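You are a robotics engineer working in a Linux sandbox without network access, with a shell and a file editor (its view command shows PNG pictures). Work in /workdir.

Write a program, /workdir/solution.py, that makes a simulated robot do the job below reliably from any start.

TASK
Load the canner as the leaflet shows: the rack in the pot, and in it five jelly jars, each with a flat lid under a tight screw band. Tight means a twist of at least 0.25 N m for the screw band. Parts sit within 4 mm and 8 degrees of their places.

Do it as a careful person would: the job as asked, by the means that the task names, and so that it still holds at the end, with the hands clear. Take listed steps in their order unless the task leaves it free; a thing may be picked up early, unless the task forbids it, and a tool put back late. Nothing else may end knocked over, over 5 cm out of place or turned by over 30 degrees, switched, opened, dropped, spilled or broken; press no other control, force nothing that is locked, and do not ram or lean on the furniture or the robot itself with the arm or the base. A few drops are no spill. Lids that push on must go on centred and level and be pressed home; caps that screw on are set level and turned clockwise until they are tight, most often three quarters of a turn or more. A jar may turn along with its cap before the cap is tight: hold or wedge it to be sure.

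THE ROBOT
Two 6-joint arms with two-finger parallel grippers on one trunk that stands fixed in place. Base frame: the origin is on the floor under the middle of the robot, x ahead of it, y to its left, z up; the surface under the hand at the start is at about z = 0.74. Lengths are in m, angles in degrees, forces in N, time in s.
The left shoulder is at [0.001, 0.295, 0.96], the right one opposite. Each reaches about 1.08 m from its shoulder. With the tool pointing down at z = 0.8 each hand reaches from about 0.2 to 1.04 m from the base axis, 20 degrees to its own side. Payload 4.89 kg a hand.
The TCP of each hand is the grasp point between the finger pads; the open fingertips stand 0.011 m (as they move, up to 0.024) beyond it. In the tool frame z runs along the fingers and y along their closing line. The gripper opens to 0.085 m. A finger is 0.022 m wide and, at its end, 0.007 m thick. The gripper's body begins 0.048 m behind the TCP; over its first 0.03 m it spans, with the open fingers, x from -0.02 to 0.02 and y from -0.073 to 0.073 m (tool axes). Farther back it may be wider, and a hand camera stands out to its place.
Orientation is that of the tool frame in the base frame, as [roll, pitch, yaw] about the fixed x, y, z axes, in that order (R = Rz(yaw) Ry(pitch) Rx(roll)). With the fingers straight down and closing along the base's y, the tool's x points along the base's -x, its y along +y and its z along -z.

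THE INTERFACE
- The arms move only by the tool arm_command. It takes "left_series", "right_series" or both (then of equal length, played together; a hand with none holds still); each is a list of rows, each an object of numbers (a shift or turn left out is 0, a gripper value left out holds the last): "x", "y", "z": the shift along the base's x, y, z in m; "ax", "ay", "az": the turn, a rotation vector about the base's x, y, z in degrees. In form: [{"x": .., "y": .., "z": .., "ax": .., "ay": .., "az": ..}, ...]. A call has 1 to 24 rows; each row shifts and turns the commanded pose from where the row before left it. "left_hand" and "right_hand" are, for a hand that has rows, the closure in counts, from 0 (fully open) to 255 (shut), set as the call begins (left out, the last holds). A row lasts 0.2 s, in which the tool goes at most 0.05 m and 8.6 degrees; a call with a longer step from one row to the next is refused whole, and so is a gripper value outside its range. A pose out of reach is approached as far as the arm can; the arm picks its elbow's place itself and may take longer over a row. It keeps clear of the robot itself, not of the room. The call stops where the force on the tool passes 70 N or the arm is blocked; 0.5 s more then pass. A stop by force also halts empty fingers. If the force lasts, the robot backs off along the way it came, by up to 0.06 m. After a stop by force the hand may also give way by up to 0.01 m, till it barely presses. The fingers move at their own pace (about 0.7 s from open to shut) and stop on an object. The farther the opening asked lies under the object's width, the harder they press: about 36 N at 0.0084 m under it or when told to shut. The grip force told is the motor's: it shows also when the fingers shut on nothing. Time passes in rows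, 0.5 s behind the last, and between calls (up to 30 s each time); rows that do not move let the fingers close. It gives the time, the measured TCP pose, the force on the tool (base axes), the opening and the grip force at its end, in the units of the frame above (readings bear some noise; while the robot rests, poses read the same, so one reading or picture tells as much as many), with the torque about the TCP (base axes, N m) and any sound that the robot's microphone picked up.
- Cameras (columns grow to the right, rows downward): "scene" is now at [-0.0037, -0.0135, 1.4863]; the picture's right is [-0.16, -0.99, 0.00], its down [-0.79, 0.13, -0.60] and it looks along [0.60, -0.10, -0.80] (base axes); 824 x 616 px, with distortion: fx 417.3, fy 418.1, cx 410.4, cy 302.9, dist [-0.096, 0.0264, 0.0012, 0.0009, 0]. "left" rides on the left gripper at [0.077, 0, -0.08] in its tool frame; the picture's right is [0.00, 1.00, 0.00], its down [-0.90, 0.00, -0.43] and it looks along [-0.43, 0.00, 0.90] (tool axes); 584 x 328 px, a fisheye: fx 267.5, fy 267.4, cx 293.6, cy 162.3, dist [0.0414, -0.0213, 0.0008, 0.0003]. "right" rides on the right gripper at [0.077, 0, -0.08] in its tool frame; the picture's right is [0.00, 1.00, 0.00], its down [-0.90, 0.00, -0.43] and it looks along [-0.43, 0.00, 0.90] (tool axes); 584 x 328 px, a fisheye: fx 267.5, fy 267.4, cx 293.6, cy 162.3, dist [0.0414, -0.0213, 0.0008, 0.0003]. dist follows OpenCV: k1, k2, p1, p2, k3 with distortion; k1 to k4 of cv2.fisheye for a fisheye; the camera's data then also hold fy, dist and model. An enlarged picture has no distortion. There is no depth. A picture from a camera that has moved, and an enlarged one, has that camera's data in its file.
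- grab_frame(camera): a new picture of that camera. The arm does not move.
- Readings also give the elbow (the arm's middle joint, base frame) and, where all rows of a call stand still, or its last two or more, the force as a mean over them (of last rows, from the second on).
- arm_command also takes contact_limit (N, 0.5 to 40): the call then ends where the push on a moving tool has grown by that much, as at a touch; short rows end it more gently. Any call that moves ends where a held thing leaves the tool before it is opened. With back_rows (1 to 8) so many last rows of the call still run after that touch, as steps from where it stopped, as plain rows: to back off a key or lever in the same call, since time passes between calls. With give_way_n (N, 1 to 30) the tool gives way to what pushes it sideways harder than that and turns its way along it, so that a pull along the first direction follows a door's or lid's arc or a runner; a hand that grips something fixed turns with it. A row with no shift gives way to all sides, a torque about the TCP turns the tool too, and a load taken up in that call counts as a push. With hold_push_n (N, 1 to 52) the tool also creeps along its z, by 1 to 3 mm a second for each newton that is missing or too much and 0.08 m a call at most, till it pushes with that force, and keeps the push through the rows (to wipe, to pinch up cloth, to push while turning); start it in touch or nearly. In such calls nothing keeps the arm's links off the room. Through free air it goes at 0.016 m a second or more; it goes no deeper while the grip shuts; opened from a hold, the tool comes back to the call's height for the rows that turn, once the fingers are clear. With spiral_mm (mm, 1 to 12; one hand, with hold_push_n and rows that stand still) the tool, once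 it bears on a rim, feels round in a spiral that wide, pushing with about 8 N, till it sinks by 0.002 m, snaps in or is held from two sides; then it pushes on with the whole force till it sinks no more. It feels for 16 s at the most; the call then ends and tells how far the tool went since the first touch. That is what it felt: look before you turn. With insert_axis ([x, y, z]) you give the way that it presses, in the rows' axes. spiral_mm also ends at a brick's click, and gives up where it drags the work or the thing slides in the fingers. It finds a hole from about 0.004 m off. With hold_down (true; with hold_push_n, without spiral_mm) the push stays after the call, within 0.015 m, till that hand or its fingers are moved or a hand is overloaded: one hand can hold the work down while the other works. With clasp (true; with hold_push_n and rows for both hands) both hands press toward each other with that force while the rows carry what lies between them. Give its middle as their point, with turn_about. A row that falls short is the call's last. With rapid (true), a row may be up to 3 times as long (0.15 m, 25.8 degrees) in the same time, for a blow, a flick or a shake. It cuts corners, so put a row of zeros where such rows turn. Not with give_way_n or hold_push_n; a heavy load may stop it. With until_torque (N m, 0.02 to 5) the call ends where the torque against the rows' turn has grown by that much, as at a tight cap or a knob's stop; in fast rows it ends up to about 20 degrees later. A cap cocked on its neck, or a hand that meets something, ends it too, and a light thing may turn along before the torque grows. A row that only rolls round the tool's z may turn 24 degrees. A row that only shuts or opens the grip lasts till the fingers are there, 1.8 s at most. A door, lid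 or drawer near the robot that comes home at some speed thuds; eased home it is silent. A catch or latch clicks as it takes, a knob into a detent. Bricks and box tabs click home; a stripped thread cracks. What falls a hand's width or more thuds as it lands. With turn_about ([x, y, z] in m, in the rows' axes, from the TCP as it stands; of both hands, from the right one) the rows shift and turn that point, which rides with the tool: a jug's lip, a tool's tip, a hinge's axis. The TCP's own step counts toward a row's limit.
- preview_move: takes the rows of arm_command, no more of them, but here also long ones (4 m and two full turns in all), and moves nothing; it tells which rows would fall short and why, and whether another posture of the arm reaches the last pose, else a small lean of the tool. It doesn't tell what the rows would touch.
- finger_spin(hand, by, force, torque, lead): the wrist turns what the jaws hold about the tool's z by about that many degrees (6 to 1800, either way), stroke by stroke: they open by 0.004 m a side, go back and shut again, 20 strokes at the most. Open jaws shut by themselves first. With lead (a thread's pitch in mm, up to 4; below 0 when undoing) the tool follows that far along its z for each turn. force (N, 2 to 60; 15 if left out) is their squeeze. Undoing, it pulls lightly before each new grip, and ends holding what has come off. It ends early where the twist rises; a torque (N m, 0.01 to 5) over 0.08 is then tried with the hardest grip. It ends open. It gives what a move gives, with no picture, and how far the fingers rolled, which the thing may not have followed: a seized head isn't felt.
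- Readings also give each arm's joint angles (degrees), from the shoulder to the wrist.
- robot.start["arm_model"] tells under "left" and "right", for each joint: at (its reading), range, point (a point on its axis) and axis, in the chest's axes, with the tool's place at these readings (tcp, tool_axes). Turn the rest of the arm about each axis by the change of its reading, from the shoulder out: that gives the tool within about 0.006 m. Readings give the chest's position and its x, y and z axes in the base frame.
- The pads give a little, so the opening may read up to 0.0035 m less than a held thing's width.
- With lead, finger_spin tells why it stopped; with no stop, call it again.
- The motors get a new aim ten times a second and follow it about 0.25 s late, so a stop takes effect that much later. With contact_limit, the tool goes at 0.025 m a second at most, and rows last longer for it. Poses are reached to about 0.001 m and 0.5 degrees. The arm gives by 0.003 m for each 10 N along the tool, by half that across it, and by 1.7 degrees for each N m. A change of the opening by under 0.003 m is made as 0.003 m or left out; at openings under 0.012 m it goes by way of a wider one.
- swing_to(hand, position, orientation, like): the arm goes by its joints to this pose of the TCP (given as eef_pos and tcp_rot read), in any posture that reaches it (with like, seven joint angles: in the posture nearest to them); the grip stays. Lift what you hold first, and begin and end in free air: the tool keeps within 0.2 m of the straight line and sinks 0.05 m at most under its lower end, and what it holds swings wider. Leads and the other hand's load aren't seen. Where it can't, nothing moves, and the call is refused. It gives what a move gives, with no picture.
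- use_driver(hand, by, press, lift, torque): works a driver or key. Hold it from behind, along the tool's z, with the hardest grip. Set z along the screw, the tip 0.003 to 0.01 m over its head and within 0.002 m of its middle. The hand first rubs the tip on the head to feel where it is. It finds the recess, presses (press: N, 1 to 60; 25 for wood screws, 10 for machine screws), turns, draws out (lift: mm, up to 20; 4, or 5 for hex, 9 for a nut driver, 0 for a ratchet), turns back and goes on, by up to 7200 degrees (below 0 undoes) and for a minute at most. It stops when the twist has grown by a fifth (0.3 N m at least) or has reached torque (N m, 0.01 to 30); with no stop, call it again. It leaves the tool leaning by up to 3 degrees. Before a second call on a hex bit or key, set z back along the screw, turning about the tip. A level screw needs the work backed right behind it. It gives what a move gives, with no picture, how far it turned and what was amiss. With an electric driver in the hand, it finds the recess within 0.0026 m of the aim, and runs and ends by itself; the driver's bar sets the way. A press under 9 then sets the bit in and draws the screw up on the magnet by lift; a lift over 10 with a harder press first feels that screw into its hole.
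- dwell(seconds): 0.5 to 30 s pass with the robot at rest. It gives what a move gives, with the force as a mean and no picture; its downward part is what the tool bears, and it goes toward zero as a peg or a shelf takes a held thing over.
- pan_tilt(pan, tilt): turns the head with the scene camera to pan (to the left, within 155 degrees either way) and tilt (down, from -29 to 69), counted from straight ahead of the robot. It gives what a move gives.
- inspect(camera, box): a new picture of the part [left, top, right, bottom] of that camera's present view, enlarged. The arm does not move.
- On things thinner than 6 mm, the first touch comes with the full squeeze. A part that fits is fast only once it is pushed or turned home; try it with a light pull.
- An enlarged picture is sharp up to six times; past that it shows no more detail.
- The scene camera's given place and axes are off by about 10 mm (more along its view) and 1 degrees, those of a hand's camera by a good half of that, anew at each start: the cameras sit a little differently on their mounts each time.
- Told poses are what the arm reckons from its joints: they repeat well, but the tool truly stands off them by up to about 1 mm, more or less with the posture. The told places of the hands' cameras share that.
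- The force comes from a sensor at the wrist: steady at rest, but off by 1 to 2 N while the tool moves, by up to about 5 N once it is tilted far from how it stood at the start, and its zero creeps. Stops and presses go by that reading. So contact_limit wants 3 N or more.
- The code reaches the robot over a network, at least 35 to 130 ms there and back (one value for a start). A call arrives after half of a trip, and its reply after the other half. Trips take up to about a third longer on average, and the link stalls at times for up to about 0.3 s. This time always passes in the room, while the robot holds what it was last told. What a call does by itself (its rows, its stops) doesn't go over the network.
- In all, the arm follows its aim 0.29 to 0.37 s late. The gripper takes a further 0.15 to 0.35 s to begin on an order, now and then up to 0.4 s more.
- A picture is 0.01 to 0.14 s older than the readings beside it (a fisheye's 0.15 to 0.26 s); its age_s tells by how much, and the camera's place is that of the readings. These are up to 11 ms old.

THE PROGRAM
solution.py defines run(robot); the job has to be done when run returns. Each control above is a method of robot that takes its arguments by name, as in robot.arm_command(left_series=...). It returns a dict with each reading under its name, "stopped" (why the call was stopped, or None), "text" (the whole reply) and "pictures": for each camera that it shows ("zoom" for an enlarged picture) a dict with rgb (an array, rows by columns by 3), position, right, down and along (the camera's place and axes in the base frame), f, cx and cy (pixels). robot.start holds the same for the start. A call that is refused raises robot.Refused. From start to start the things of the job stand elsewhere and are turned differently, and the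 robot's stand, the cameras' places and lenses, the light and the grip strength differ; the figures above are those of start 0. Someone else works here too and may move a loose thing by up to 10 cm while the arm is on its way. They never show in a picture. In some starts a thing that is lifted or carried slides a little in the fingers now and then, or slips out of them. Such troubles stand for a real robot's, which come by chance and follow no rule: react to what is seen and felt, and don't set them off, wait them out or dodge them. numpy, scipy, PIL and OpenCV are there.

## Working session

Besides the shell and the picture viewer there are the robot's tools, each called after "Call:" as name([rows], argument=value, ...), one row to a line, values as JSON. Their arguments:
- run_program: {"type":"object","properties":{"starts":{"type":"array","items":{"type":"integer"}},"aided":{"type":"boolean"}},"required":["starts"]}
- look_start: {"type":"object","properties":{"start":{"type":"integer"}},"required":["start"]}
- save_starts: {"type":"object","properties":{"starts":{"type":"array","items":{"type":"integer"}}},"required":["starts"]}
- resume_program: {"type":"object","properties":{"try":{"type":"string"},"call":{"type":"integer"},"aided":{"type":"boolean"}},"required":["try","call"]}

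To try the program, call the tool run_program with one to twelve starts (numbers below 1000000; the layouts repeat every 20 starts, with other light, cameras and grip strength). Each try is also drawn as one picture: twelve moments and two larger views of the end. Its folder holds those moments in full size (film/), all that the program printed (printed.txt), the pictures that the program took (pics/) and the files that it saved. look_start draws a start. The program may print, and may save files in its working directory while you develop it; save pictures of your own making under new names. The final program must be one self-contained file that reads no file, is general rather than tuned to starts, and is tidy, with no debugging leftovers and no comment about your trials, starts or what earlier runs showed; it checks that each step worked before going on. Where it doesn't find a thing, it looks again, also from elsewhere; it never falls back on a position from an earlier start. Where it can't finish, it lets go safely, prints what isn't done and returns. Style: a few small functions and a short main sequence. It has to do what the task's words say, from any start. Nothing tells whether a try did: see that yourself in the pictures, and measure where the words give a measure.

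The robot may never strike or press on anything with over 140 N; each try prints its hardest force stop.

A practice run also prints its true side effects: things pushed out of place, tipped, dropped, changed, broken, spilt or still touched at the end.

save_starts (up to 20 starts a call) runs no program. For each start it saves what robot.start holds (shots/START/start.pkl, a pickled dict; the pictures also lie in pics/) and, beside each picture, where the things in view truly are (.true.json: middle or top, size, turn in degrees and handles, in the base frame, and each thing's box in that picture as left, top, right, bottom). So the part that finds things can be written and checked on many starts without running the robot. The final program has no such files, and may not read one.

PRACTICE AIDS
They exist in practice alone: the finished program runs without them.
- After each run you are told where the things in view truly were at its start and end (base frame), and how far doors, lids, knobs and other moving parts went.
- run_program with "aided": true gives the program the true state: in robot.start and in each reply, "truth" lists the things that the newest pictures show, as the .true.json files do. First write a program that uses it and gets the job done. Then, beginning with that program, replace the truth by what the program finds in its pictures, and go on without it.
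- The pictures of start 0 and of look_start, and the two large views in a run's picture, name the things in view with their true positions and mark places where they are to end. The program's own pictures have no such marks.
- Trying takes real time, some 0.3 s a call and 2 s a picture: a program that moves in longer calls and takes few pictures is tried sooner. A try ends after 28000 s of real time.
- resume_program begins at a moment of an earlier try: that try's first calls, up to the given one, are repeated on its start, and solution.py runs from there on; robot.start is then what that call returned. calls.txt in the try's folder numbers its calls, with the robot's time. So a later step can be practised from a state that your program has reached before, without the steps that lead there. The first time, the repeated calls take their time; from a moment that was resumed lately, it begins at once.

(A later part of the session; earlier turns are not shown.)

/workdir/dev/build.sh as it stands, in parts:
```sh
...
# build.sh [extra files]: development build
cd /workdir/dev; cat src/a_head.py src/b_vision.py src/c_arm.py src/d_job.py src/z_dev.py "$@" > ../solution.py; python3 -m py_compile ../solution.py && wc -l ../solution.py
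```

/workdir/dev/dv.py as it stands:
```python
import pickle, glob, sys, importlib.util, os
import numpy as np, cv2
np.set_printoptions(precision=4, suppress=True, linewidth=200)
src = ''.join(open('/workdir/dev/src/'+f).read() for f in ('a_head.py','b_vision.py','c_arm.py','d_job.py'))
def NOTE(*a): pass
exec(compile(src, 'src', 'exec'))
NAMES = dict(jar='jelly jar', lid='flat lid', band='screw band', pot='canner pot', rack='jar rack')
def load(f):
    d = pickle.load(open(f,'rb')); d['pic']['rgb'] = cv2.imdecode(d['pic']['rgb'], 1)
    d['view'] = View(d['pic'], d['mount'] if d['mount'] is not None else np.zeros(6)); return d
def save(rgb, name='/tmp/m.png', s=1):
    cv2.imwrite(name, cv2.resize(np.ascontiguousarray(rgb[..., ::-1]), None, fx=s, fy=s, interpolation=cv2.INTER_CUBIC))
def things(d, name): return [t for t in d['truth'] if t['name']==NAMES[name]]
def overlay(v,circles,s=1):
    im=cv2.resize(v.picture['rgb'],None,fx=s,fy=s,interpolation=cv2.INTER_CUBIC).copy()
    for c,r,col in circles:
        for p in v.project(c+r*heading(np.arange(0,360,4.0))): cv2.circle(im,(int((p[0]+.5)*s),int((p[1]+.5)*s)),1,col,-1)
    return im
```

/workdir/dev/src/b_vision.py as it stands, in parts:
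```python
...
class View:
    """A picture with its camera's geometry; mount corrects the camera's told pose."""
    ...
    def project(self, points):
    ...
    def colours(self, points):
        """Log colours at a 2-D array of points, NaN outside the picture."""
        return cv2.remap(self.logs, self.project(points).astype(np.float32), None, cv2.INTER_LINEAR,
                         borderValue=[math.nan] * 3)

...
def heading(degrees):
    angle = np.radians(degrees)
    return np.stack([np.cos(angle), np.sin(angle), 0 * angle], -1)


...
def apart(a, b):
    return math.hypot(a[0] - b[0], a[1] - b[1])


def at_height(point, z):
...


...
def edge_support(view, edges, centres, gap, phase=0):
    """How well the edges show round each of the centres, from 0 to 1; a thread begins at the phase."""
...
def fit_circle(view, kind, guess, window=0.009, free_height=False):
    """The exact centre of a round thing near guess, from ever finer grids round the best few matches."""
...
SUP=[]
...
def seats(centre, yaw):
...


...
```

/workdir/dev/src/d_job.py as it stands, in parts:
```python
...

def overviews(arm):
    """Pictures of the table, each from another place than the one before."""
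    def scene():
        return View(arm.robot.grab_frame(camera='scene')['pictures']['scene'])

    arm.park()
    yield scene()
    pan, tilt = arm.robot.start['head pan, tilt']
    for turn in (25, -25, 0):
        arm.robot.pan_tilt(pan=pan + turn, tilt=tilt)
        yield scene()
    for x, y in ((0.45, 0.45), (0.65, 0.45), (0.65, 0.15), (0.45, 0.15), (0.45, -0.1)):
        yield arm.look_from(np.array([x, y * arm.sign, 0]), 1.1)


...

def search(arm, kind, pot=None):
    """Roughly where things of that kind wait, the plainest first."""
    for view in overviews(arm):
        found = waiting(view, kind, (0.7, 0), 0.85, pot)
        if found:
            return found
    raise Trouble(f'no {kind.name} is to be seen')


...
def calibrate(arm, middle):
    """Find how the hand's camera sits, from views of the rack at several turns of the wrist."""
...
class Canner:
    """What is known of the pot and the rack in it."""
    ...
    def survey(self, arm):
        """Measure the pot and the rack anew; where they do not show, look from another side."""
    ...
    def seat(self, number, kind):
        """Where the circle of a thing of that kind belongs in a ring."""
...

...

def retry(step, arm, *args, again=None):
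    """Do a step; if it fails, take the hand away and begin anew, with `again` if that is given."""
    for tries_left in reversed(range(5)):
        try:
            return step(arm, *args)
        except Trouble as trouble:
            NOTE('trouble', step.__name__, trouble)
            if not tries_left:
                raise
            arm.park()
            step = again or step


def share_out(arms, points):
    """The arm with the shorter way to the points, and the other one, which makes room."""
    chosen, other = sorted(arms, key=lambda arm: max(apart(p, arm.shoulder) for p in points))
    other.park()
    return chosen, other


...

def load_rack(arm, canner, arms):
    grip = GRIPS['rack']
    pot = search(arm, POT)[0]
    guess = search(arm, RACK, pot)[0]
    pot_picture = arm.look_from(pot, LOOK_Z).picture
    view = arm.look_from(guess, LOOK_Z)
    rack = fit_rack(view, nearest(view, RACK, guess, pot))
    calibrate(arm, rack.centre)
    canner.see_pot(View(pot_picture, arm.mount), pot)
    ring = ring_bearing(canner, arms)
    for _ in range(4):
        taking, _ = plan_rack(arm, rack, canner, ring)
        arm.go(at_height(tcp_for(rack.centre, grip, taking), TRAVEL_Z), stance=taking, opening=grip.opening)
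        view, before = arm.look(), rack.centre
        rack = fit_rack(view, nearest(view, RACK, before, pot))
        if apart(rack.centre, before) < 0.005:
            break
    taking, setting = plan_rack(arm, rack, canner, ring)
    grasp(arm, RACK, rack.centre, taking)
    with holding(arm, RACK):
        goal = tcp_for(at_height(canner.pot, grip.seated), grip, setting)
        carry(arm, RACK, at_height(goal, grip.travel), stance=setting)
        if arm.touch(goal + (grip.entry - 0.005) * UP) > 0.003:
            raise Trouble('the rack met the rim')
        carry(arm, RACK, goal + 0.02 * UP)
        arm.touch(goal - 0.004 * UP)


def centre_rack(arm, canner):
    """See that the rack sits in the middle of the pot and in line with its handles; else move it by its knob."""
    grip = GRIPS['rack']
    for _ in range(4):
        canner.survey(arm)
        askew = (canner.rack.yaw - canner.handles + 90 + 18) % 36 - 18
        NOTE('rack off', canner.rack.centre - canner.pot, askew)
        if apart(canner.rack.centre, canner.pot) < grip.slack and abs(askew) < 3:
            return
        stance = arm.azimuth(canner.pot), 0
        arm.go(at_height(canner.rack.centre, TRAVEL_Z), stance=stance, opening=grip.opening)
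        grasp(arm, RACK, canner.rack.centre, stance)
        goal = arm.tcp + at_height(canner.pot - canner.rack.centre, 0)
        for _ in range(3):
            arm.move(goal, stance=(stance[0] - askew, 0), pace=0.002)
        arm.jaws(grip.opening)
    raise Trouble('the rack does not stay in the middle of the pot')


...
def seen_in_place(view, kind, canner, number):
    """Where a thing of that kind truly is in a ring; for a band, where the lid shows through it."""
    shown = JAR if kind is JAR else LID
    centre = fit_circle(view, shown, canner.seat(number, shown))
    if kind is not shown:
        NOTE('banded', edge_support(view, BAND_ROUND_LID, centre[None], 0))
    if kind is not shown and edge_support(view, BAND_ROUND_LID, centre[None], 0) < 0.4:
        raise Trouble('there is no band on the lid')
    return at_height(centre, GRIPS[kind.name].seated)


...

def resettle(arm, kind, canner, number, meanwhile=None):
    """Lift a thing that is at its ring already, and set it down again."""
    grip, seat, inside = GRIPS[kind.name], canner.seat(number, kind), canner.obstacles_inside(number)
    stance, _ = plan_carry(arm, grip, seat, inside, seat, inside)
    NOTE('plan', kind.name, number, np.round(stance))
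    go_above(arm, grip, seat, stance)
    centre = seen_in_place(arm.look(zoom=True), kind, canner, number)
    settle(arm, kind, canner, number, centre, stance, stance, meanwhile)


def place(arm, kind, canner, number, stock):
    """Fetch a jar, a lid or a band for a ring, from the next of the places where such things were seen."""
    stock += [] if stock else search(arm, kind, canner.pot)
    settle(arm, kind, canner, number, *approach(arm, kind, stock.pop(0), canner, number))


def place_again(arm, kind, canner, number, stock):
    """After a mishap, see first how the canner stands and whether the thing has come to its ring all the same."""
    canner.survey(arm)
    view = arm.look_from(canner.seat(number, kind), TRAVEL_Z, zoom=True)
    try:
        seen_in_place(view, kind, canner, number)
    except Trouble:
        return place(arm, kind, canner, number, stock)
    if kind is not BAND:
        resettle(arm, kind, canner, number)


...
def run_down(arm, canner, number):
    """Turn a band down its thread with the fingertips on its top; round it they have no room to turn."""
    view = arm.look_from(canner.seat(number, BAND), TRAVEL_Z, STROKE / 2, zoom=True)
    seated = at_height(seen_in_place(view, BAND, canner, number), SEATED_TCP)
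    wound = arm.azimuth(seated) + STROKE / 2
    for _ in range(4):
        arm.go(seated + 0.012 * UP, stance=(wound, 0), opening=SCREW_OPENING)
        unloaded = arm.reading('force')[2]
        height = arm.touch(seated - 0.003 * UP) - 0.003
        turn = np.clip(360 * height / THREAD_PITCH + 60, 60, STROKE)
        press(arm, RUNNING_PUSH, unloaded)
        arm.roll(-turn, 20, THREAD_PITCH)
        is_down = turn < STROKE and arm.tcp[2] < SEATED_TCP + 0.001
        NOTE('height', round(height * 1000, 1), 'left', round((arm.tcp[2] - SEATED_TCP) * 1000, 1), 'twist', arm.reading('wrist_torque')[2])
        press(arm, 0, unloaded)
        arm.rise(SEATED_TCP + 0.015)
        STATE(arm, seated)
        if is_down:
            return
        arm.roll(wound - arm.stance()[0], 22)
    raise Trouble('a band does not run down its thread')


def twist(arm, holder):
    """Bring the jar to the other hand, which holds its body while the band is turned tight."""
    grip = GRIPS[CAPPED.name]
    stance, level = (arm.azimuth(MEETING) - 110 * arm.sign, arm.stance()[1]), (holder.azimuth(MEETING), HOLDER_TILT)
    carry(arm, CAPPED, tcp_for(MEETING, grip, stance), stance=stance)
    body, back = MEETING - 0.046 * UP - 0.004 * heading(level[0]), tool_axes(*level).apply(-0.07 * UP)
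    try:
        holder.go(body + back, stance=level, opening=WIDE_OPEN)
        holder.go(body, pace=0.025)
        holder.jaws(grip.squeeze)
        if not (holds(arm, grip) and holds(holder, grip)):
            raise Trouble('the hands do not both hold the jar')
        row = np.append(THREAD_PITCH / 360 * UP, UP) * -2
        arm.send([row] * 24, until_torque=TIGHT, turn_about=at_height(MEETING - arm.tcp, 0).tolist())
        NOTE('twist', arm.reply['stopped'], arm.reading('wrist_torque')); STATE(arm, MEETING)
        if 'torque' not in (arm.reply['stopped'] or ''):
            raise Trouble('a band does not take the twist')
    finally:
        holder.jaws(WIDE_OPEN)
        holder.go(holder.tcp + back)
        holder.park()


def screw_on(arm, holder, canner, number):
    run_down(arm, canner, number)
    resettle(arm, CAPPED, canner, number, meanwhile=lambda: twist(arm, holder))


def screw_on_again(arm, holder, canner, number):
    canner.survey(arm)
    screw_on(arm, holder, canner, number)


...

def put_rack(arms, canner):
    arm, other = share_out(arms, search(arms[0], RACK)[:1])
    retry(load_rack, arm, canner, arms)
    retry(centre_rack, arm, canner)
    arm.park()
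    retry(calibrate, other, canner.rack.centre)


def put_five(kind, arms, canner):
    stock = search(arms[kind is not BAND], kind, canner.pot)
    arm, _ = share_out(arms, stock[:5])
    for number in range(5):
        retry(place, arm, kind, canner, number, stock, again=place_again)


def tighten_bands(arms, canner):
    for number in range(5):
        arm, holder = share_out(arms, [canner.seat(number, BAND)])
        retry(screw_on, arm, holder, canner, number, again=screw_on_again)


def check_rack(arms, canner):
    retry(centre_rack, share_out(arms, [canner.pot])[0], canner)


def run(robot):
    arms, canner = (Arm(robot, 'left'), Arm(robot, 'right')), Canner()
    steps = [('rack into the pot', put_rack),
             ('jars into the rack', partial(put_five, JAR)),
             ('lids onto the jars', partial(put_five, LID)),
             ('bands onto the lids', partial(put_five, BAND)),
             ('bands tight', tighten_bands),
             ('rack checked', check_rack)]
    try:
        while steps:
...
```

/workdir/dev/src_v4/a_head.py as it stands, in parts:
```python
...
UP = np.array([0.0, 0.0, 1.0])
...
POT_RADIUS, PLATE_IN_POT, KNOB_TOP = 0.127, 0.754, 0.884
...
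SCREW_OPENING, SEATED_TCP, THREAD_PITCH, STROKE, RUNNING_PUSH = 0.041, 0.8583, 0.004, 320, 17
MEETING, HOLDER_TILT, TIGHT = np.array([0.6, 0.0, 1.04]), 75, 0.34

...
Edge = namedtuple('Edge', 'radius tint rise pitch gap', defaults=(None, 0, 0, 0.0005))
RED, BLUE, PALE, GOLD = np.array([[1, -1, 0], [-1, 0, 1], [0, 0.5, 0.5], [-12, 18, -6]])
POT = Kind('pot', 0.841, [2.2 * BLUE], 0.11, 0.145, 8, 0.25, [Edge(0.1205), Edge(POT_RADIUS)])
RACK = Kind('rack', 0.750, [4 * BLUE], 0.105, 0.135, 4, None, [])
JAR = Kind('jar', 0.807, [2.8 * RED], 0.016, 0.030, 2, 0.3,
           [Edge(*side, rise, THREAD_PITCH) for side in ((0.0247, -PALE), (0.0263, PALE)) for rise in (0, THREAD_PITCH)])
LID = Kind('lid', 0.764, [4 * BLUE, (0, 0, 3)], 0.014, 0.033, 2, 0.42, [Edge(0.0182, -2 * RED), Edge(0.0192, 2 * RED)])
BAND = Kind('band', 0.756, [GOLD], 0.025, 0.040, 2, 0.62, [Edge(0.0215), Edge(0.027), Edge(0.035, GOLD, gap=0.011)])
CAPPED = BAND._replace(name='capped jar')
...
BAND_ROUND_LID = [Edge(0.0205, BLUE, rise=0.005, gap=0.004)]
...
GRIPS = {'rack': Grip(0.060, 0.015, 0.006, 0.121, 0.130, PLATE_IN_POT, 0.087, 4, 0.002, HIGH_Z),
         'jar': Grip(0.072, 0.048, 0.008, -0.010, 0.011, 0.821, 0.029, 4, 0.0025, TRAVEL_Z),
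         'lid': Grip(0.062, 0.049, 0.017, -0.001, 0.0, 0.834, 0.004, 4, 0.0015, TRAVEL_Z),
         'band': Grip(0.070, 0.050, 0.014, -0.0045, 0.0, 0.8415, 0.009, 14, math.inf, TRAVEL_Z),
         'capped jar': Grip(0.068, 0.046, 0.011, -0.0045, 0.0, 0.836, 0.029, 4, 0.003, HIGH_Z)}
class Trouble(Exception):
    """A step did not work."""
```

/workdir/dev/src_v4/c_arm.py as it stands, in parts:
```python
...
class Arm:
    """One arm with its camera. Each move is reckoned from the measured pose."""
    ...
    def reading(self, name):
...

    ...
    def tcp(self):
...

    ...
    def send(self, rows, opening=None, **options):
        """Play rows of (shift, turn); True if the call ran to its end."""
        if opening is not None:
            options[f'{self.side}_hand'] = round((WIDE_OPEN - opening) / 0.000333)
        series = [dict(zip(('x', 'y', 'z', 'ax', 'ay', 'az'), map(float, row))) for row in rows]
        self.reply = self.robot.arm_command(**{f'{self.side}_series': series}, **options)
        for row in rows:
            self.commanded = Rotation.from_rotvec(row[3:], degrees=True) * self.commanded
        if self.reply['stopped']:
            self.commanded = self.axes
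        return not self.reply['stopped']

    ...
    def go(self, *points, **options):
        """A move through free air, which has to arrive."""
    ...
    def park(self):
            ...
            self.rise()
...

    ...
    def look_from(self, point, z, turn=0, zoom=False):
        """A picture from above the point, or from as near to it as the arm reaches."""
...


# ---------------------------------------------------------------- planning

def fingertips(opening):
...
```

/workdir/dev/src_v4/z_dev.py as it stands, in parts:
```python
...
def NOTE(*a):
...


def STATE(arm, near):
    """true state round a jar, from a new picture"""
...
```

```bash
cd /workdir/dev; cat > b6.py <<'E'
from dv import *
from collections import defaultdict
G=defaultdict(list); rng=np.random.default_rng(1)
V={'a':[Edge(0.1205), Edge(POT_RADIUS)],
   'b':[Edge(0.1205), Edge(POT_RADIUS, BLUE)],
   'c':[Edge(0.1205), Edge(POT_RADIUS), Edge(POT_RADIUS, BLUE, gap=0.003)],
   'd':[Edge(0.1205, -PALE), Edge(POT_RADIUS, BLUE)],
   'e':[Edge(POT_RADIUS, BLUE)]}
for c in pickle.load(open('cases.pkl','rb')):
    st=c['stack'].split('/')[-1]
    if c['true'] is None or c['kind']!='pot': continue
    d=load(c['f'])
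    if d['mount'] is None or not d['mount'].any(): continue
    v=d['view']; t=at_height(c['true'],POT.z)
    for k,e in V.items():
        K=POT._replace(plain=0,edges=e)
        for dist in (0.025,0.05):
            fit_circle(v,K,t+dist*heading(rng.uniform(0,360))); G[k,st,'moved'].append(SUP[0])
        r=fit_circle(v,K,t+0.002*heading(rng.uniform(0,360))); G[k,st,'true'].append(SUP[0]); G[k,st,'err'].append(apart(r,t)*1000)
for k,v in sorted(G.items()): v=np.sort(v); print(k,len(v),np.round(v[:4],2),np.round(np.median(v),2),np.round(v[-4:],2))
E
python3 b6.py
```

```text
('a', 'look_from', 'err') 77 [0.13 0.4  0.44 0.5 ] 1.05 [2.   2.3  2.33 2.41]
('a', 'look_from', 'moved') 154 [0.15 0.15 0.15 0.16] 0.24 [0.35 0.35 0.35 0.36]
('a', 'look_from', 'true') 77 [0.44 0.45 0.47 0.47] 0.54 [0.62 0.62 0.63 0.67]
('a', 'set_down', 'err') 84 [0.25 0.27 0.33 0.45] 1.93 [3.33 3.45 3.46 3.66]
('a', 'set_down', 'moved') 168 [0.11 0.12 0.12 0.14] 0.25 [0.33 0.33 0.34 0.35]
('a', 'set_down', 'true') 84 [0.33 0.34 0.37 0.37] 0.53 [0.6  0.6  0.6  0.62]
('b', 'look_from', 'err') 77 [0.11 0.17 0.36 0.44] 1.12 [2.09 2.12 2.14 2.32]
('b', 'look_from', 'moved') 154 [0.1  0.11 0.11 0.11] 0.17 [0.23 0.27 0.27 0.29]
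('b', 'look_from', 'true') 77 [0.4  0.41 0.42 0.42] 0.52 [0.6  0.61 0.62 0.63]
('b', 'set_down', 'err') 84 [0.27 0.28 0.38 0.4 ] 1.84 [3.14 3.21 3.25 3.53]
('b', 'set_down', 'moved') 168 [0.08 0.09 0.09 0.09] 0.17 [0.23 0.23 0.24 0.26]
('b', 'set_down', 'true') 84 [0.3  0.31 0.33 0.36] 0.48 [0.57 0.58 0.58 0.58]
('c', 'look_from', 'err') 77 [0.11 0.26 0.37 0.54] 1.04 [2.04 2.3  2.35 2.39]
('c', 'look_from', 'moved') 154 [0.14 0.14 0.15 0.15] 0.23 [0.31 0.32 0.33 0.33]
('c', 'look_from', 'true') 77 [0.57 0.57 0.58 0.58] 0.62 [0.7  0.7  0.71 0.72]
('c', 'set_down', 'err') 84 [0.34 0.36 0.38 0.45] 1.97 [3.29 3.42 3.48 3.57]
('c', 'set_down', 'moved') 168 [0.11 0.13 0.13 0.13] 0.22 [0.33 0.33 0.33 0.34]
('c', 'set_down', 'true') 84 [0.39 0.4  0.41 0.41] 0.59 [0.67 0.67 0.67 0.68]
('d', 'look_from', 'err') 77 [0.11 0.18 0.4  0.5 ] 1.04 [1.93 1.94 2.25 2.45]
('d', 'look_from', 'moved') 154 [0.04 0.04 0.05 0.05] 0.09 [0.14 0.14 0.14 0.16]
('d', 'look_from', 'true') 77 [0.33 0.33 0.35 0.35] 0.42 [0.5  0.51 0.52 0.53]
('d', 'set_down', 'err') 84 [0.24 0.28 0.41 0.42] 1.71 [2.98 3.   3.07 3.43]
('d', 'set_down', 'moved') 168 [0.04 0.05 0.06 0.06] 0.09 [0.13 0.14 0.14 0.15]
('d', 'set_down', 'true') 84 [0.25 0.26 0.27 0.28] 0.37 [0.45 0.46 0.46 0.46]
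('e', 'look_from', 'err') 77 [0.31 0.34 0.35 0.39] 0.98 [1.64 1.74 2.15 2.25]
('e', 'look_from', 'moved') 154 [0.05 0.05 0.05 0.05] 0.09 [0.13 0.13 0.13 0.13]
('e', 'look_from', 'true') 77 [0.44 0.48 0.49 0.49] 0.52 [0.61 0.62 0.63 0.63]
('e', 'set_down', 'err') 84 [0.24 0.29 0.33 0.37] 1.77 [3.02 3.02 3.05 3.56]
('e', 'set_down', 'moved') 168 [0.04 0.05 0.05 0.05] 0.08 [0.15 0.15 0.15 0.18]
('e', 'set_down', 'true') 84 [0.32 0.33 0.34 0.34] 0.46 [0.54 0.54 0.54 0.56]
```

```bash
cd /workdir/dev; sed -i "s/^POT = Kind.*/POT = Kind('pot', 0.841, [2.2 * BLUE], 0.11, 0.145, 8, 0.24, [Edge(POT_RADIUS, BLUE)])/" src/a_head.py; cat > b6.py <<'E'
from dv import *
from collections import defaultdict
G=defaultdict(list); rng=np.random.default_rng(1)
for c in pickle.load(open('cases.pkl','rb')):
    st=c['stack'].split('/')[-1]
    if c['true'] is None or '/02' not in c['f']: continue
    if c['kind']=='jar': G['jar',st,c['free']].append(c['sup'])
    if c['kind']=='lid' and st in('settle','look_from','resettle'):
        d=load(c['f']); s=edge_support(d['view'],BAND_ROUND_LID,c['c'][None],0)[0]
        G['banded',bool(s>0.3)].append(s)
    if c['kind']=='jar' and st=='settle':
        d=load(c['f']); v=d['view']; r=things(d,'rack')[0]
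        for s in seats(np.array(r['centre']),r['yaw']+90):
            s=at_height(s,0.821); px=v.project(s)
            if (px>70).all() and (px<510).all() and not any(apart(t['centre'],s)<0.02 for t in things(d,'jar')):
                fit_circle(v,JAR._replace(plain=0),s); G['empty ring'].append(SUP[0])
for k,v in G.items(): v=np.sort(v); print(k,len(v),np.round(v[:8],2),np.round(np.median(v),2),np.round(v[-6:],2))
E
python3 b6.py
```

```text
('jar', 'approach', False) 46 [0.5  0.5  0.5  0.54 0.55 0.56 0.57 0.57] 0.65 [0.72 0.74 0.74 0.74 0.74 0.75]
('jar', 'set_down', True) 45 [0.63 0.68 0.68 0.69 0.69 0.69 0.69 0.7 ] 0.74 [0.81 0.82 0.83 0.83 0.84 0.85]
('jar', 'settle', False) 45 [0.54 0.57 0.6  0.61 0.61 0.62 0.62 0.63] 0.69 [0.75 0.75 0.75 0.76 0.76 0.76]
empty ring 87 [0.08 0.08 0.09 0.09 0.09 0.09 0.09 0.09] 0.13 [0.18 0.18 0.18 0.18 0.18 0.2 ]
('jar', 'set_down', False) 54 [0.54 0.55 0.57 0.57 0.59 0.59 0.59 0.59] 0.62 [0.74 0.76 0.77 0.77 0.78 0.8 ]
('banded', False) 60 [0. 0. 0. 0. 0. 0. 0. 0.] 0.02 [0.06 0.06 0.06 0.07 0.07 0.17]
('banded', True) 214 [0.44 0.66 0.67 0.76 0.78 0.79 0.8  0.82] 0.92 [0.97 0.97 0.97 0.97 0.97 0.98]
```

```bash
cd /workdir; for s in 1 15 17 5 7; do echo start $s; grep -hE "# height" runs/024_start$s/log.txt | awk '{printf "%s/%s/%s  ", $3,$5,$7} END {print ""}'; done; grep -hE "^  # (left|spiral|placed)" runs/024_start*/log.txt | sed 's/[][]/ /g' | awk '$2=="left" && $5>1.5 || $2=="spiral" || ($2=="placed" && $3*$3+$4*$4>2)' | paste - - - | column -t | head -40
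```

```text
start 1
5.6/1.8/0.04  2.2/0.4/0.13  5.8/1.6/0.06  2.1/0.9/-0.02  5.2/0.3/-0.01  1.7/0.3/0.15  5.2/1.4/0.01  1.7/0.1/0.07  0.0/-0.2/0.13  5.6/2.3/0.05  2.2/1.5/0.01  1.0/0.6/0.01  
start 15
5.2/1.1/-0.01  1.8/0.0/0.13  0.6/0.1/0.13  5.2/1.4/0.03  1.9/0.2/0.13  5.3/1.3/-0.02  1.6/-0.3/0.04  5.1/1.2/0.06  1.9/-0.1/0.0  5.4/1.4/0.04  1.9/-0.2/0.11  0.3/-0.2/0.1  
start 17
5.9/1.7/0.03  2.2/0.4/0.13  5.6/1.5/0.05  2.2/0.0/0.08  5.7/1.7/0.04  2.1/-0.1/0.12  
start 5
5.4/1.6/0.04  1.9/0.3/0.14  5.4/1.9/0.05  1.7/-0.2/0.12  5.5/1.7/0.03  1.8/0.1/0.15  5.2/1.9/0.03  1.9/0.4/0.0  5.2/1.8/0.04  1.8/0.0/0.12  
start 7
4.7/1.3/0.03  1.5/-0.3/-0.01  4.7/1.2/0.04  1.6/-0.2/0.11  4.6/2.8/0.0  2.5/-0.3/0.13  5.0/0.8/0.06  1.4/-0.3/0.1  4.9/1.2/-0.01  1.3/1.0/0.0  1.0/-0.2/0.11  bash: column: command not found
```

```bash
cd /workdir; grep -hE "^  # (left|spiral|placed)" runs/024_start*/log.txt | sed 's/[][]/ /g' | awk '$2=="left" && $5>1.5 || $2=="spiral" || ($2=="placed" && $3*$3+$4*$4>2)' | tr -s ' ' | paste - - - - | head -30; grep -hE "^  # plan" runs/024_start*/log.txt | sed 's/[][]/ /g' | awk '{print $3, $NF}' | sort | uniq -c | paste - - - - -
```

```text
 # left 0.1 0.9 2.5 	 # placed 1.4 -0.8 0. 	 # placed 1.3 1.1 0. 	 # placed 1.1 -4.1 0. 
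 # placed 4.6 0.3 0. 	 # placed -4.3 1.6 0. 	 # placed 1.1 2.3 0. 	 # placed 3.6 0.4 0. 
 # placed 1.3 1.2 0. 	 # placed 1.6 1.1 0. 	 # placed -1.7 -0.7 0. 	 # placed 0.4 1.7 0. 
 # left -0.2 -0. 2.5 	 # placed 1.6 -0.8 0. 	 # placed 1.3 1.5 0. 	 # left 1.1 -0.3 26.6 
 # spiral 0.6 1.5 -0.8 	 # placed 1.6 1.5 0. 	 # placed 1.7 -0.6 0. 	 # placed 0.3 2.4 0. 
 # placed 1.3 -0.7 0. 	 # placed 0.9 -1.7 0. 	 # left 0.2 0.2 25.9 	 # spiral -0.4 1.9 1.1 
     23 band 0.	      4 band 14.	      1 band 17.	      2 band 4.	     22 capped 0.
      4 capped 8.	      5 jar -11.	      3 jar -4.	     22 jar 0.	     23 lid 0.
      4 lid 11.	      2 lid 4.	      1 lid 8.		
```

```bash
cd /workdir/dev; cat > b8.py <<'E'
from dv import *
for run in sys.argv[1:]:
    fs=sorted(glob.glob(run+'/v*.pkl')); d=pickle.load(open(fs[-1],'rb'))
    r=things(d,'rack')[0]; p=things(d,'pot')[0]; S=seats(np.array(r['centre']),r['yaw']+90)
    print(run,'rack-pot %.1f'%(apart(r['centre'],p['centre'])*1000),(r['yaw']-p['yaw']+90+18)%36-18,'jars',[(round(min(apart(s,j['centre']) for s in S)*1000,1),j['tilt']) for j in things(d,'jar')],'bands',[(b['centre'][2],b['tilt']) for b in things(d,'band')])
E
python3 b8.py ../runs/024_start{1,15,5,7}; cd ..; grep -h -B12 -A2 -E "# placed \[ *-?(4\.|3\.)|# placed \[ 1.1 -4.1" runs/024_start*/log.txt | grep -E "TRUE|placed|in hand|# left|fit rack" | cut -c1-220
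```

```text
../runs/024_start1 rack-pot 2.2 -18.0 jars [(0.9, 0), (1.1, 0), (0.8, 0), (0.8, 0), (0.9, 0)] bands [(0.828, 0), (0.828, 0), (0.828, 0), (0.828, 0)]
../runs/024_start15 rack-pot 1.0 16.0 jars [(1.5, 0), (0.3, 0), (0.5, 0), (1.0, 0), (0.8, 0)] bands [(0.828, 0), (0.828, 0), (0.828, 0), (0.828, 0)]
../runs/024_start5 rack-pot 1.0 -18.0 jars [(1.1, 0), (1.0, 0), (1.1, 0), (1.2, 0), (0.5, 0)] bands [(0.828, 0), (0.828, 0), (0.828, 0), (0.828, 0)]
../runs/024_start7 rack-pot 1.0 -18.0 jars [(1.2, 0), (1.2, 0), (2.3, 0), (1.0, 0), (0.8, 0)] bands [(0.828, 0), (0.828, 0), (0.828, 0), (0.828, 0)]
  # in hand [-0.6  0.6  0.9]
  # left [0.8 0.  0.3]
  # placed [ 1.1 -4.1  0. ]
   TRUE jar [0.672, 0.092, 0.793] y4 t0 | lid [0.673, 0.088, 0.833] y-84 t0 | pot [0.598, 0.117, 0.79] y180 t0 | rack [0.598, 0.116, 0.814] y-108 t0 
  # in hand [0.1 0.3 0.9]
  # left [ 0.6 -0.4  0.5]
  # placed [4.6 0.3 0. ]
   TRUE jar [0.553, 0.18, 0.793] y113 t0 | lid [0.558, 0.18, 0.833] y-87 t0 | pot [0.598, 0.117, 0.79] y180 t0 | rack [0.598, 0.116, 0.814] y-108 t0 
  # in hand [-0.6 -0.4  0.9]
  # left [0.1 0.  0.6]
  # placed [-4.3  1.6  0. ]
   TRUE jar [0.598, 0.039, 0.793] y72 t0 | lid [0.594, 0.039, 0.833] y-87 t0 | pot [0.598, 0.117, 0.79] y180 t0 | rack [0.598, 0.117, 0.814] y-108 t0 
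  # in hand [-0.2 -1.  -0. ]
  # left [ 0.  -0.   0.5]
  # placed [3.6 0.4 0. ]
   TRUE jar [0.77, -0.064, 0.793] y-4 t0 | lid [0.774, -0.064, 0.833] y-106 t0 | pot [0.744, -0.139, 0.79] y-90 t0 | rack [0.743, -0.139, 0.814] y-164 t0 
```

```bash
cd /workdir; ls shots | tr '\n' ' '; ls shots/3 shots/3/pics; python3 -c "
import json;d=json.load(open('shots/3/pics/000_scene.true.json'));print(type(d));
for t in (d if isinstance(d,list) else d.get('things',d)): print(t)"
```

```text
0 1 10 11 12 13 14 15 16 17 18 19 2 3 4 5 6 7 8 9 shots/3:
pics
start.pkl

shots/3/pics:
000_left.json
000_left.png
000_left.true.json
000_right.json
000_right.png
000_right.true.json
000_scene.json
000_scene.png
000_scene.true.json
<class 'dict'>
{'name': 'canner pot', 'centre': [0.7, 0.007, 0.79], 'size': [0.304, 0.254, 0.101], 'yaw': -87.0, 'tilt': 0, 'foot_top_z': [0.74, 0.841], 'box': [369, 250, 493, 347]}
{'name': 'jar rack', 'centre': [0.679, 0.312, 0.81], 'size': [0.236, 0.236, 0.14], 'yaw': 3.0, 'tilt': 0, 'foot_top_z': [0.74, 0.88], 'box': [272, 271, 361, 347]}
{'name': 'jelly jar', 'centre': [0.49, -0.033, 0.779], 'size': [0.058, 0.058, 0.078], 'yaw': 154.0, 'tilt': 0, 'foot_top_z': [0.74, 0.818], 'box': [433, 349, 460, 388]}
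{'name': 'flat lid', 'centre': [0.789, -0.223, 0.763], 'size': [0.052, 0.052, 0.002], 'yaw': -86.0, 'tilt': 0, 'foot_top_z': [0.762, 0.764], 'box': [504, 278, 523, 291]}
{'name': 'jelly jar', 'centre': [0.596, -0.211, 0.779], 'size': [0.058, 0.058, 0.078], 'yaw': -96.0, 'tilt': 0, 'foot_top_z': [0.74, 0.818], 'box': [505, 317, 534, 352]}
{'name': 'flat lid', 'centre': [0.794, -0.307, 0.763], 'size': [0.052, 0.052, 0.002], 'yaw': -86.0, 'tilt': 0, 'foot_top_z': [0.762, 0.764], 'box': [534, 277, 553, 291]}
{'name': 'jelly jar', 'centre': [0.502, -0.188, 0.779], 'size': [0.058, 0.058, 0.078], 'yaw': 81.0, 'tilt': 0, 'foot_top_z': [0.74, 0.818], 'box': [500, 347, 531, 386]}
{'name': 'flat lid', 'centre': [0.8, -0.392, 0.763], 'size': [0.052, 0.052, 0.002], 'yaw': -86.0, 'tilt': 0, 'foot_top_z': [0.762, 0.764], 'box': [563, 277, 582, 291]}
{'name': 'jelly jar', 'centre': [0.522, -0.483, 0.779], 'size': [0.058, 0.058, 0.078], 'yaw': -55.0, 'tilt': 0, 'foot_top_z': [0.74, 0.818], 'box': [622, 345, 660, 384]}
{'name': 'flat lid', 'centre': [0.708, -0.27, 0.763], 'size': [0.052, 0.052, 0.002], 'yaw': -86.0, 'tilt': 0, 'foot_top_z': [0.762, 0.764], 'box': [525, 299, 545, 314]}
{'name': 'jelly jar', 'centre': [0.578, -0.349, 0.779], 'size': [0.058, 0.058, 0.078], 'yaw': -69.0, 'tilt': 0, 'foot_top_z': [0.74, 0.818], 'box': [562, 324, 595, 361]}
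{'name': 'flat lid', 'centre': [0.713, -0.356, 0.763], 'size': [0.052, 0.052, 0.002], 'yaw': -86.0, 'tilt': 0, 'foot_top_z': [0.762, 0.764], 'box': [557, 299, 577, 314]}
{'name': 'screw band', 'centre': [0.498, 0.07, 0.748], 'size': [0.059, 0.059, 0.016], 'yaw': -83.0, 'tilt': 0, 'foot_top_z': [0.74, 0.756], 'box': [388, 360, 413, 385]}
{'name': 'screw band', 'centre': [0.47, 0.159, 0.748], 'size': [0.059, 0.059, 0.016], 'yaw': -110.0, 'tilt': 0, 'foot_top_z': [0.74, 0.756], 'box': [348, 368, 374, 394]}
{'name': 'screw band', 'centre': [0.482, 0.257, 0.748], 'size': [0.059, 0.059, 0.016], 'yaw': -83.0, 'tilt': 0, 'foot_top_z': [0.74, 0.756], 'box': [307, 362, 333, 386]}
{'name': 'screw band', 'centre': [0.503, 0.36, 0.748], 'size': [0.059, 0.059, 0.016], 'yaw': -99.0, 'tilt': 0, 'foot_top_z': [0.74, 0.756], 'box': [267, 352, 293, 376]}
```

```bash
cd /workdir/dev; python3 - <<'E'
def edit(p, *pairs):
    s=open(p).read()
    for a,b in pairs:
        assert s.count(a)==1,(p,a,s.count(a))
        s=s.replace(a,b)
    open(p,'w').write(s)
edit('src/a_head.py',
 ("0.016, 0.030, 2, 0.3,","0.016, 0.030, 2, 0.33,"),
 ("0.014, 0.033, 2, 0.42,","0.014, 0.033, 2, 0.43,"),
 ("0.025, 0.040, 2, 0.62,","0.025, 0.040, 2, 0.7,"),
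 ("MEETING, HOLDER_TILT, TIGHT = np.array([0.6, 0.0, 1.04]), 75, 0.34","MEETING, HOLDER_TILT, TIGHT, DEGREES_PER_NM = np.array([0.6, 0.0, 1.04]), 75, 0.34, 5.5"))
edit('src/c_arm.py',
 ("""        self.reply = self.robot.arm_command(**{f'{self.side}_series': series}, **options)
""","""        try:
            self.reply = self.robot.arm_command(**{f'{self.side}_series': series}, **options)
        except self.robot.Refused as refusal:
            raise Trouble(f'a move was refused ({refusal})') from None
"""),
 ("""# ---------------------------------------------------------------- planning
""","""def park(arms):
    for arm in arms:
        arm.park()


def share_out(arms, *points):
    \"\"\"The arm with the shorter way to the points, and the other one, which makes room.\"\"\"
    chosen, other = sorted(arms, key=lambda arm: max(apart(p, arm.shoulder) for p in points))
    other.park()
    return chosen, other


# ---------------------------------------------------------------- planning
"""))
edit('src/d_job.py',
 ('''def overviews(arm):
    """Pictures of the table, each from another place than the one before."""
    def scene():
        return View(arm.robot.grab_frame(camera='scene')['pictures']['scene'])

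    arm.park()
    yield scene()
    pan, tilt = arm.robot.start['head pan, tilt']
    for turn in (25, -25, 0):
        arm.robot.pan_tilt(pan=pan + turn, tilt=tilt)
        yield scene()
    for x, y in ((0.45, 0.45), (0.65, 0.45), (0.65, 0.15), (0.45, 0.15), (0.45, -0.1)):
        yield arm.look_from(np.array([x, y * arm.sign, 0]), 1.1)
''','''def overviews(arms):
    """Pictures of the table, each from another place than the one before."""
    robot = arms[0].robot
    pan, tilt = robot.start['head pan, tilt']
    park(arms)
    for turn in (0, 25, -25):
        robot.pan_tilt(pan=pan + turn, tilt=tilt)
        yield View(robot.grab_frame(camera='scene')['pictures']['scene'])
    for arm in arms:
        for x, y in ((0.45, 0.45), (0.7, 0.45), (0.7, 0.12), (0.45, 0.12)):
            yield arm.look_from(np.array([x, y * arm.sign, 0]), 1.1)
        arm.park()
'''),
 ("def search(arm, kind, pot=None):","def search(arms, kind, pot=None):"),
 ("    for view in overviews(arm):","    for view in overviews(arms):"),
 ('''def retry(step, arm, *args, again=None):
    """Do a step; if it fails, take the hand away and begin anew, with `again` if that is given."""
    for tries_left in reversed(range(5)):
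        try:
            return step(arm, *args)
        except Trouble as trouble:
            NOTE('trouble', step.__name__, trouble)
            if not tries_left:
                raise
            arm.park()
            step = again or step


def share_out(arms, points):
    """The arm with the shorter way to the points, and the other one, which makes room."""
    chosen, other = sorted(arms, key=lambda arm: max(apart(p, arm.shoulder) for p in points))
    other.park()
    return chosen, other
''','''def retry(step, arms, *args, again=None):
    """Do a step; if it fails, take the hands away and begin anew, with `again` if that is given."""
    for tries_left in reversed(range(5)):
        try:
            return step(arms, *args)
        except Trouble as trouble:
            NOTE('trouble', step.__name__, trouble)
            if not tries_left:
                raise
            print(f'Trying again: {trouble}.')
            park(arms)
            step = again or step
'''),
 ('''def load_rack(arm, canner, arms):
    grip = GRIPS['rack']
    pot = search(arm, POT)[0]
    guess = search(arm, RACK, pot)[0]
''','''def load_rack(arms, canner):
    grip = GRIPS['rack']
    pot = search(arms, POT)[0]
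    guess = search(arms, RACK, pot)[0]
    arm, _ = share_out(arms, guess, pot)
'''),
 ('''def centre_rack(arm, canner):
    """See that the rack sits in the middle of the pot and in line with its handles; else move it by its knob."""
    grip = GRIPS['rack']
''','''def calibrate_others(arms, canner):
    """Find how the camera sits on a hand that has not seen the rack yet."""
    for arm in arms:
        if not arm.mount.any():
            park(arms)
            calibrate(arm, at_height(canner.pot, PLATE_IN_POT))


def centre_rack(arms, canner):
    """See that the rack sits in the middle of the pot and in line with its handles; else move it by its knob."""
    grip, (arm, _) = GRIPS['rack'], share_out(arms, canner.pot)
'''),
 ("    if kind is not shown and edge_support(view, BAND_ROUND_LID, centre[None], 0) < 0.4:","    if kind is not shown and edge_support(view, BAND_ROUND_LID, centre[None], 0) < 0.55:"),
 ('''def place(arm, kind, canner, number, stock):
    """Fetch a jar, a lid or a band for a ring, from the next of the places where such things were seen."""
    stock += [] if stock else search(arm, kind, canner.pot)
''','''def place(arms, kind, canner, number, stock):
    """Fetch a jar, a lid or a band for a ring, from the next of the places where such things were seen."""
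    stock += [] if stock else search(arms, kind, canner.pot)
    arm, _ = share_out(arms, stock[0], canner.seat(number, kind))
'''),
 ('''def place_again(arm, kind, canner, number, stock):
    """After a mishap, see first how the canner stands and whether the thing has come to its ring all the same."""
    canner.survey(arm)
''','''def place_again(arms, kind, canner, number, stock):
    """After a mishap, see first how the canner stands and whether the thing has come to its ring all the same."""
    arm, _ = share_out(arms, canner.seat(number, kind))
    canner.survey(arm)
'''),
 ("        return place(arm, kind, canner, number, stock)","        return place(arms, kind, canner, number, stock)"),
 ('''    for _ in range(4):
        arm.go(seated + 0.012 * UP, stance=(wound, 0), opening=SCREW_OPENING)''','''    for slack in (0.001, 0.001, 0.0015, 0.002):
        arm.go(seated + 0.012 * UP, stance=(wound, 0), opening=SCREW_OPENING)'''),
 ("arm.tcp[2] < SEATED_TCP + 0.001\n","arm.tcp[2] < SEATED_TCP + slack\n"),
 ('''        row = np.append(THREAD_PITCH / 360 * UP, UP) * -2
        arm.send([row] * 24, until_torque=TIGHT, turn_about=at_height(MEETING - arm.tcp, 0).tolist())
        NOTE('twist', arm.reply['stopped'], arm.reading('wrist_torque')); STATE(arm, MEETING)
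        if 'torque' not in (arm.reply['stopped'] or ''):
            raise Trouble('a band does not take the twist')
''','''        turn_tight(arm)
'''),
 ('''def twist(arm, holder):
''','''def turn_tight(arm):
    """Turn the held band clockwise till it resists, and on by as much as the wrist then sprang back."""
    degree, axis = -np.append(THREAD_PITCH / 360 * UP, UP), at_height(MEETING - arm.tcp, 0).tolist()
    unloaded = arm.reading('wrist_torque')[2]
    arm.send([2 * degree] * 24, until_torque=TIGHT, turn_about=axis)
    NOTE('twist', arm.reply['stopped'], arm.reading('wrist_torque'))
    if 'torque' not in (arm.reply['stopped'] or ''):
        raise Trouble('a band does not take the twist')
    for _ in range(3):
        missing = TIGHT - arm.reading('wrist_torque')[2] + unloaded
        if missing < 0.04:
            break
        arm.send([DEGREES_PER_NM * missing * degree], turn_about=axis)
        NOTE('top up', arm.reading('wrist_torque')[2] - unloaded)
    STATE(arm, MEETING)


def twist(arm, holder):
'''),
 ('''def screw_on(arm, holder, canner, number):
''','''def screw_on(arms, canner, number):
    arm, holder = share_out(arms, canner.seat(number, BAND))
'''),
 ('''def screw_on_again(arm, holder, canner, number):
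    canner.survey(arm)
    screw_on(arm, holder, canner, number)
''','''def screw_on_again(arms, canner, number):
    canner.survey(share_out(arms, canner.pot)[0])
    screw_on(arms, canner, number)
'''))
s=open('src/d_job.py').read()
s=s[:s.index('def put_rack')]+'''def put_rack(arms, canner):
    for step in (load_rack, calibrate_others, centre_rack):
        retry(step, arms, canner)


def put_five(kind, arms, canner):
    stock = []
    for number in range(5):
        retry(place, arms, kind, canner, number, stock, again=place_again)


def tighten_bands(arms, canner):
    for number in range(5):
        retry(screw_on, arms, canner, number, again=screw_on_again)


def run(robot):
    arms, canner = (Arm(robot, 'left'), Arm(robot, 'right')), Canner()
    steps = [('rack into the pot', put_rack),
             ('jars into the rack', partial(put_five, JAR)),
             ('lids onto the jars', partial(put_five, LID)),
             ('bands onto the lids', partial(put_five, BAND)),
             ('bands tight', tighten_bands),
             ('rack checked', partial(retry, centre_rack))]
    try:
        while steps:
            steps[0][1](arms, canner)
            print('Done:', steps.pop(0)[0])
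    except Trouble as trouble:
        print(f'Stopped: {trouble}. Not done:', ', '.join(name for name, _ in steps))
    for arm in arms:
        with suppress(Trouble):
            arm.park()
'''
open('src/d_job.py','w').write(s)
E
./build.sh; grep -n "pan_tilt" /workdir/runs/*/calls.txt | head -3; sed -n 1,45p ../runs/024_start10/log.txt | cut -c1-180
```

```text
1079 ../solution.py
/workdir/runs/024_start10/calls.txt:351:351 458.7 s pan_tilt
/workdir/runs/024_start10/calls.txt:353:353 460.7 s pan_tilt
/workdir/runs/024_start10/calls.txt:355:355 462.3 s pan_tilt
   1    1.9 l 6  [0.4497, 0.4196, 1.0999] d [-0.3 -0.4 -0.1] [-179.9, 0.1, -179.9] F [0.8, -0.2, -0.1] T [0.01, 0.09, -0.01] w 0.0851 0.2   
   2    3.7 r 5  [0.4496, -0.4201, 1.0996] d [-0.4 -0.1 -0.4] [180.0, 0.0, -180.0] F [0.0, 0.3, -0.6] T [-0.05, 0.0, 0.0] w 0.0851 0.1   
   3 PIC scene grab search/overviews/scene
   4 PIC scene grab search/overviews/scene
   5 PIC scene grab search/overviews/scene
   6    6.5 l 9  [0.5752, 0.1102, 0.9999] d [ 0.2 -0.4 -0.1] [179.8, 0.0, 161.9] F [0.0, 0.6, 0.3] T [-0.09, 0.0, 0.0] w 0.0851 0.0   
   7 PIC left grab put_rack/load_rack/look_from
   8    8.9 l 8  [0.6096, 0.391, 1.0003] d [0.2 0.7 0.3] [-179.6, -0.2, -169.3] F [0.9, -0.5, -0.1] T [0.07, 0.1, -0.02] w 0.0851 0.1   
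   9 PIC left grab put_rack/load_rack/look_from
     fit rack [0.634  0.4071 0.75  ] 3.8 181 err [-2.   5.1  0. ] -0.2
  10   10.4 l 3  [0.6215, 0.4659, 0.9998] d [ 0.2  0.2 -0.2] [179.9, -0.1, -161.5] F [-0.4, -0.4, 0.2] T [0.05, -0.06, -0.01] w 0.0851 0.0   
  11 PIC left grab load_rack/calibrate/look_from
     fit rack [0.6338 0.4091 0.75  ] 3.9 175 err [-2.2  7.1  0. ] -0.1
  12   13.3 l 10  [0.6341, 0.4068, 0.9249] d [ 0.1 -0.3 -0.1] [179.6, 0.1, -92.7] F [0.2, 0.5, 0.2] T [-0.08, 0.04, 0.01] w 0.0851 0.1   
  13 PIC left grab load_rack/calibrate/look_from
     fit rack [0.6311 0.4023 0.75  ] 3.8 187 err [-4.9  0.3  0. ] -0.2
  14   18.2 l 20  [0.6338, 0.4067, 0.9247] d [-0.2 -0.4 -0.3] [-179.8, 0.3, 117.2] F [0.8, 0.7, 0.1] T [-0.1, 0.1, 0.01] w 0.0851 0.0   
  15 PIC left grab load_rack/calibrate/look_from
     fit rack [0.6404 0.4046 0.75  ] 3.8 185 err [4.4 2.6 0. ] -0.2
  16   21.1 l 10  [0.6449, 0.3582, 0.9252] d [0.3 0.  0.2] [179.8, -0.1, -172.8] F [1.1, 0.3, 0.1] T [-0.06, 0.15, 0.0] w 0.0851 0.0   
  17 PIC left grab load_rack/calibrate/look_from
     fit rack [0.6355 0.4058 0.75  ] 3.8 183 err [-0.5  3.8  0. ] -0.2
     mount [-1.6 -1.1 -8.8] [-0.5  -0.59 -0.27] misfit 0.3
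     fit pot {'window': 0.015} [0.5973 0.1173 0.841 ] sup 0.59 spot [2.75] err(away,side,z) [-0.8  0.2  0.5] tilt 0
     handles 14.0 err 14
  18   23.3 l 3 {'hand': 76} [0.6339, 0.4074, 0.9245] d [-0.1  0.3 -0.5] [-179.8, -0.1, -168.0] F [1.0, 0.1, 0.3] T [-0.03, 0.11, -0.02] w 0.0605 0.2   
  19 PIC left grab put_rack/load_rack
     fit rack [0.6357 0.4024 0.75  ] 3.9 181 err [-0.3  0.4  0. ] -0.1
  20   24.6 l 2 {'hand': 76} [0.6354, 0.4021, 0.9007] d [-0.3 -0.3  0.7] [-179.8, -0.2, -168.0] F [0.5, 0.6, -0.2] T [-0.1, 0.08, 0.01] w 0.0605 0.1   
  21   26.5 l 6 {'contact_limit': 4} [0.6359, 0.4026, 0.8764] d [ 0.2  0.2 -0.6] [179.7, -0.1, -168.5] F [0.1, 1.1, 0.4] T [-0.17, 0.02, 0.02] w 0.0605 0.0   
  22   28.7 l 1 {'hand': 211} [0.6359, 0.4026, 0.8764] d [0. 0. 0.] [179.8, -0.1, -168.1] F [-0.06, 1.11, 0.66] T [-0.27, 0.1, -0.12] w 0.0275 27.9   
  23   30.2 l 4  [0.6356, 0.4023, 0.9949] d [-0.3 -0.3 -0.1] [179.7, -0.1, -168.1] F [1.3, 0.8, -3.7] T [-0.11, 0.17, -0.01] w 0.0275 27.2   
  24   32.5 l 8  [0.5969, 0.1175, 0.995] d [-0.4  0.2  0. ] [-179.7, 0.1, -176.3] F [0.4, 1.0, -2.0] T [-0.14, 0.06, -0.02] w 0.0275 27.9   
  25   34.9 l 8 {'contact_limit': 4} [0.5981, 0.1176, 0.9628] d [ 0.8  0.3 -0.2] [-179.7, 0.1, -176.3] F [0.6, 0.2, -1.8] T [-0.04, 0.08, 0.02] w 0.0275 27.5   
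  26   36.2 l 3  [0.5968, 0.1174, 0.9007] d [-0.5  0.1 -0.3] [179.8, 0.1, -176.3] F [0.3, 0.4, -2.4] T [-0.06, 0.04, 0.01] w 0.0275 28.2   
  27   38.1 l 6 {'contact_limit': 4} [0.5979, 0.1171, 0.8805] d [ 0.6 -0.2  3.5] [179.9, 0.0, -176.3] F [0.4, -0.3, -1.6] T [-0.07, 0.1, -0.01] w 0.0275 27.8 stopped in row 6 (left
  28   39.6 l 1 {'hand': 76} [0.5979, 0.1171, 0.8805] d [0. 0. 0.] [179.8, 0.0, -176.3] F [0.33, -0.17, 0.03] T [0.01, 0.03, 0.01] w 0.0601 0.0   
  29   40.7 l 2  [0.5978, 0.1173, 0.9249] d [-0.1  0.2 -0.1] [179.8, 0.0, -176.3] F [1.0, 0.5, -0.1] T [-0.09, 0.14, -0.02] w 0.0601 0.0   
  30   42.2 l 4  [0.5974, 0.1172, 1.0002] d [ 0.1 -0.1  0.2] [-179.5, -0.1, 163.3] F [0.8, 0.3, -0.5] T [-0.05, 0.11, -0.02] w 0.0601 0.1   
  31 PIC left grab centre_rack/survey/look_from
     fit pot {'window': 0.015} [0.5974 0.1175 0.841 ] sup 0.45 spot [2.18] err(away,side,z) [-0.7  0.3  0.5] tilt 0
     handles 0.0 err 0
     fit rack [0.5977 0.1174 0.754 ] -4.1 160 err [-0.3  0.4  0. ] -0.1
  # rack off [ 0.0002 -0.0001 -0.087 ] 13.91116063305246
  32   43.8 l 3 {'hand': 76} [0.5977, 0.1168, 0.9243] d [ 0.  -0.6 -0.7] [179.8, 0.1, 162.9] F [0.1, 0.2, 0.7] T [-0.04, -0.01, 0.01] w 0.0601 0.0   
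```

```bash
cd /workdir/dev; grep -h "handles" ../runs/*/log.txt | awk '{print $NF}' | sort -n | uniq -c | paste - - - - - -; cat > b9.py <<'E'
from dv import *
ims=[]
m=load('../runs/024_start10/v0019.pkl')['mount']
for f in ('v0007','v0031'):
    d=load('../runs/024_start10/'+f+'.pkl'); v=View(d['pic'],m); pot=np.array([0.598,0.117,0.841])
    angles = np.arange(0, 360.0)
    bars = pot - 0.015 * UP + np.linspace(-0.028, 0.028, 15)[:, None, None] * heading(angles + 90)
    inner, bar, outer = (v.colours(bars + r * heading(angles)) @ BLUE for r in (0.140, 0.149, 0.158))
    score = np.nan_to_num(bar - np.maximum(inner, outer)).clip(0).mean(0)
    print(np.round(score[np.r_[340:360:2,0:30:2]],2)); print(np.round(score[160:210:2],2))
    ims.append(overlay(v,[(pot-0.015*UP,0.149,(255,0,0))],1.5))
save(np.vstack(ims))
E
python3 b9.py
```

```text
      1 -4	      5 -3	      2 -2	      6 -1	     54 0	     35 1
      1 14					
[0.02 0.03 0.02 0.01 0.01 0.   0.   0.   0.01 0.04 0.05 0.04 0.01 0.   0.   0.   0.   0.01 0.02 0.03 0.02 0.   0.   0.   0.  ]
[0.   0.   0.   0.   0.   0.   0.   0.   0.   0.   0.07 0.16 0.23 0.22 0.29 0.26 0.24 0.23 0.31 0.28 0.23 0.1  0.   0.   0.01]
[0.07 0.11 0.14 0.17 0.19 0.19 0.22 0.26 0.32 0.39 0.44 0.41 0.35 0.27 0.23 0.21 0.19 0.18 0.17 0.14 0.09 0.03 0.   0.   0.  ]
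[0.   0.   0.   0.   0.   0.   0.   0.   0.   0.   0.   0.   0.   0.   0.   0.   0.   0.   0.   0.   0.01 0.01 0.   0.   0.01]
```

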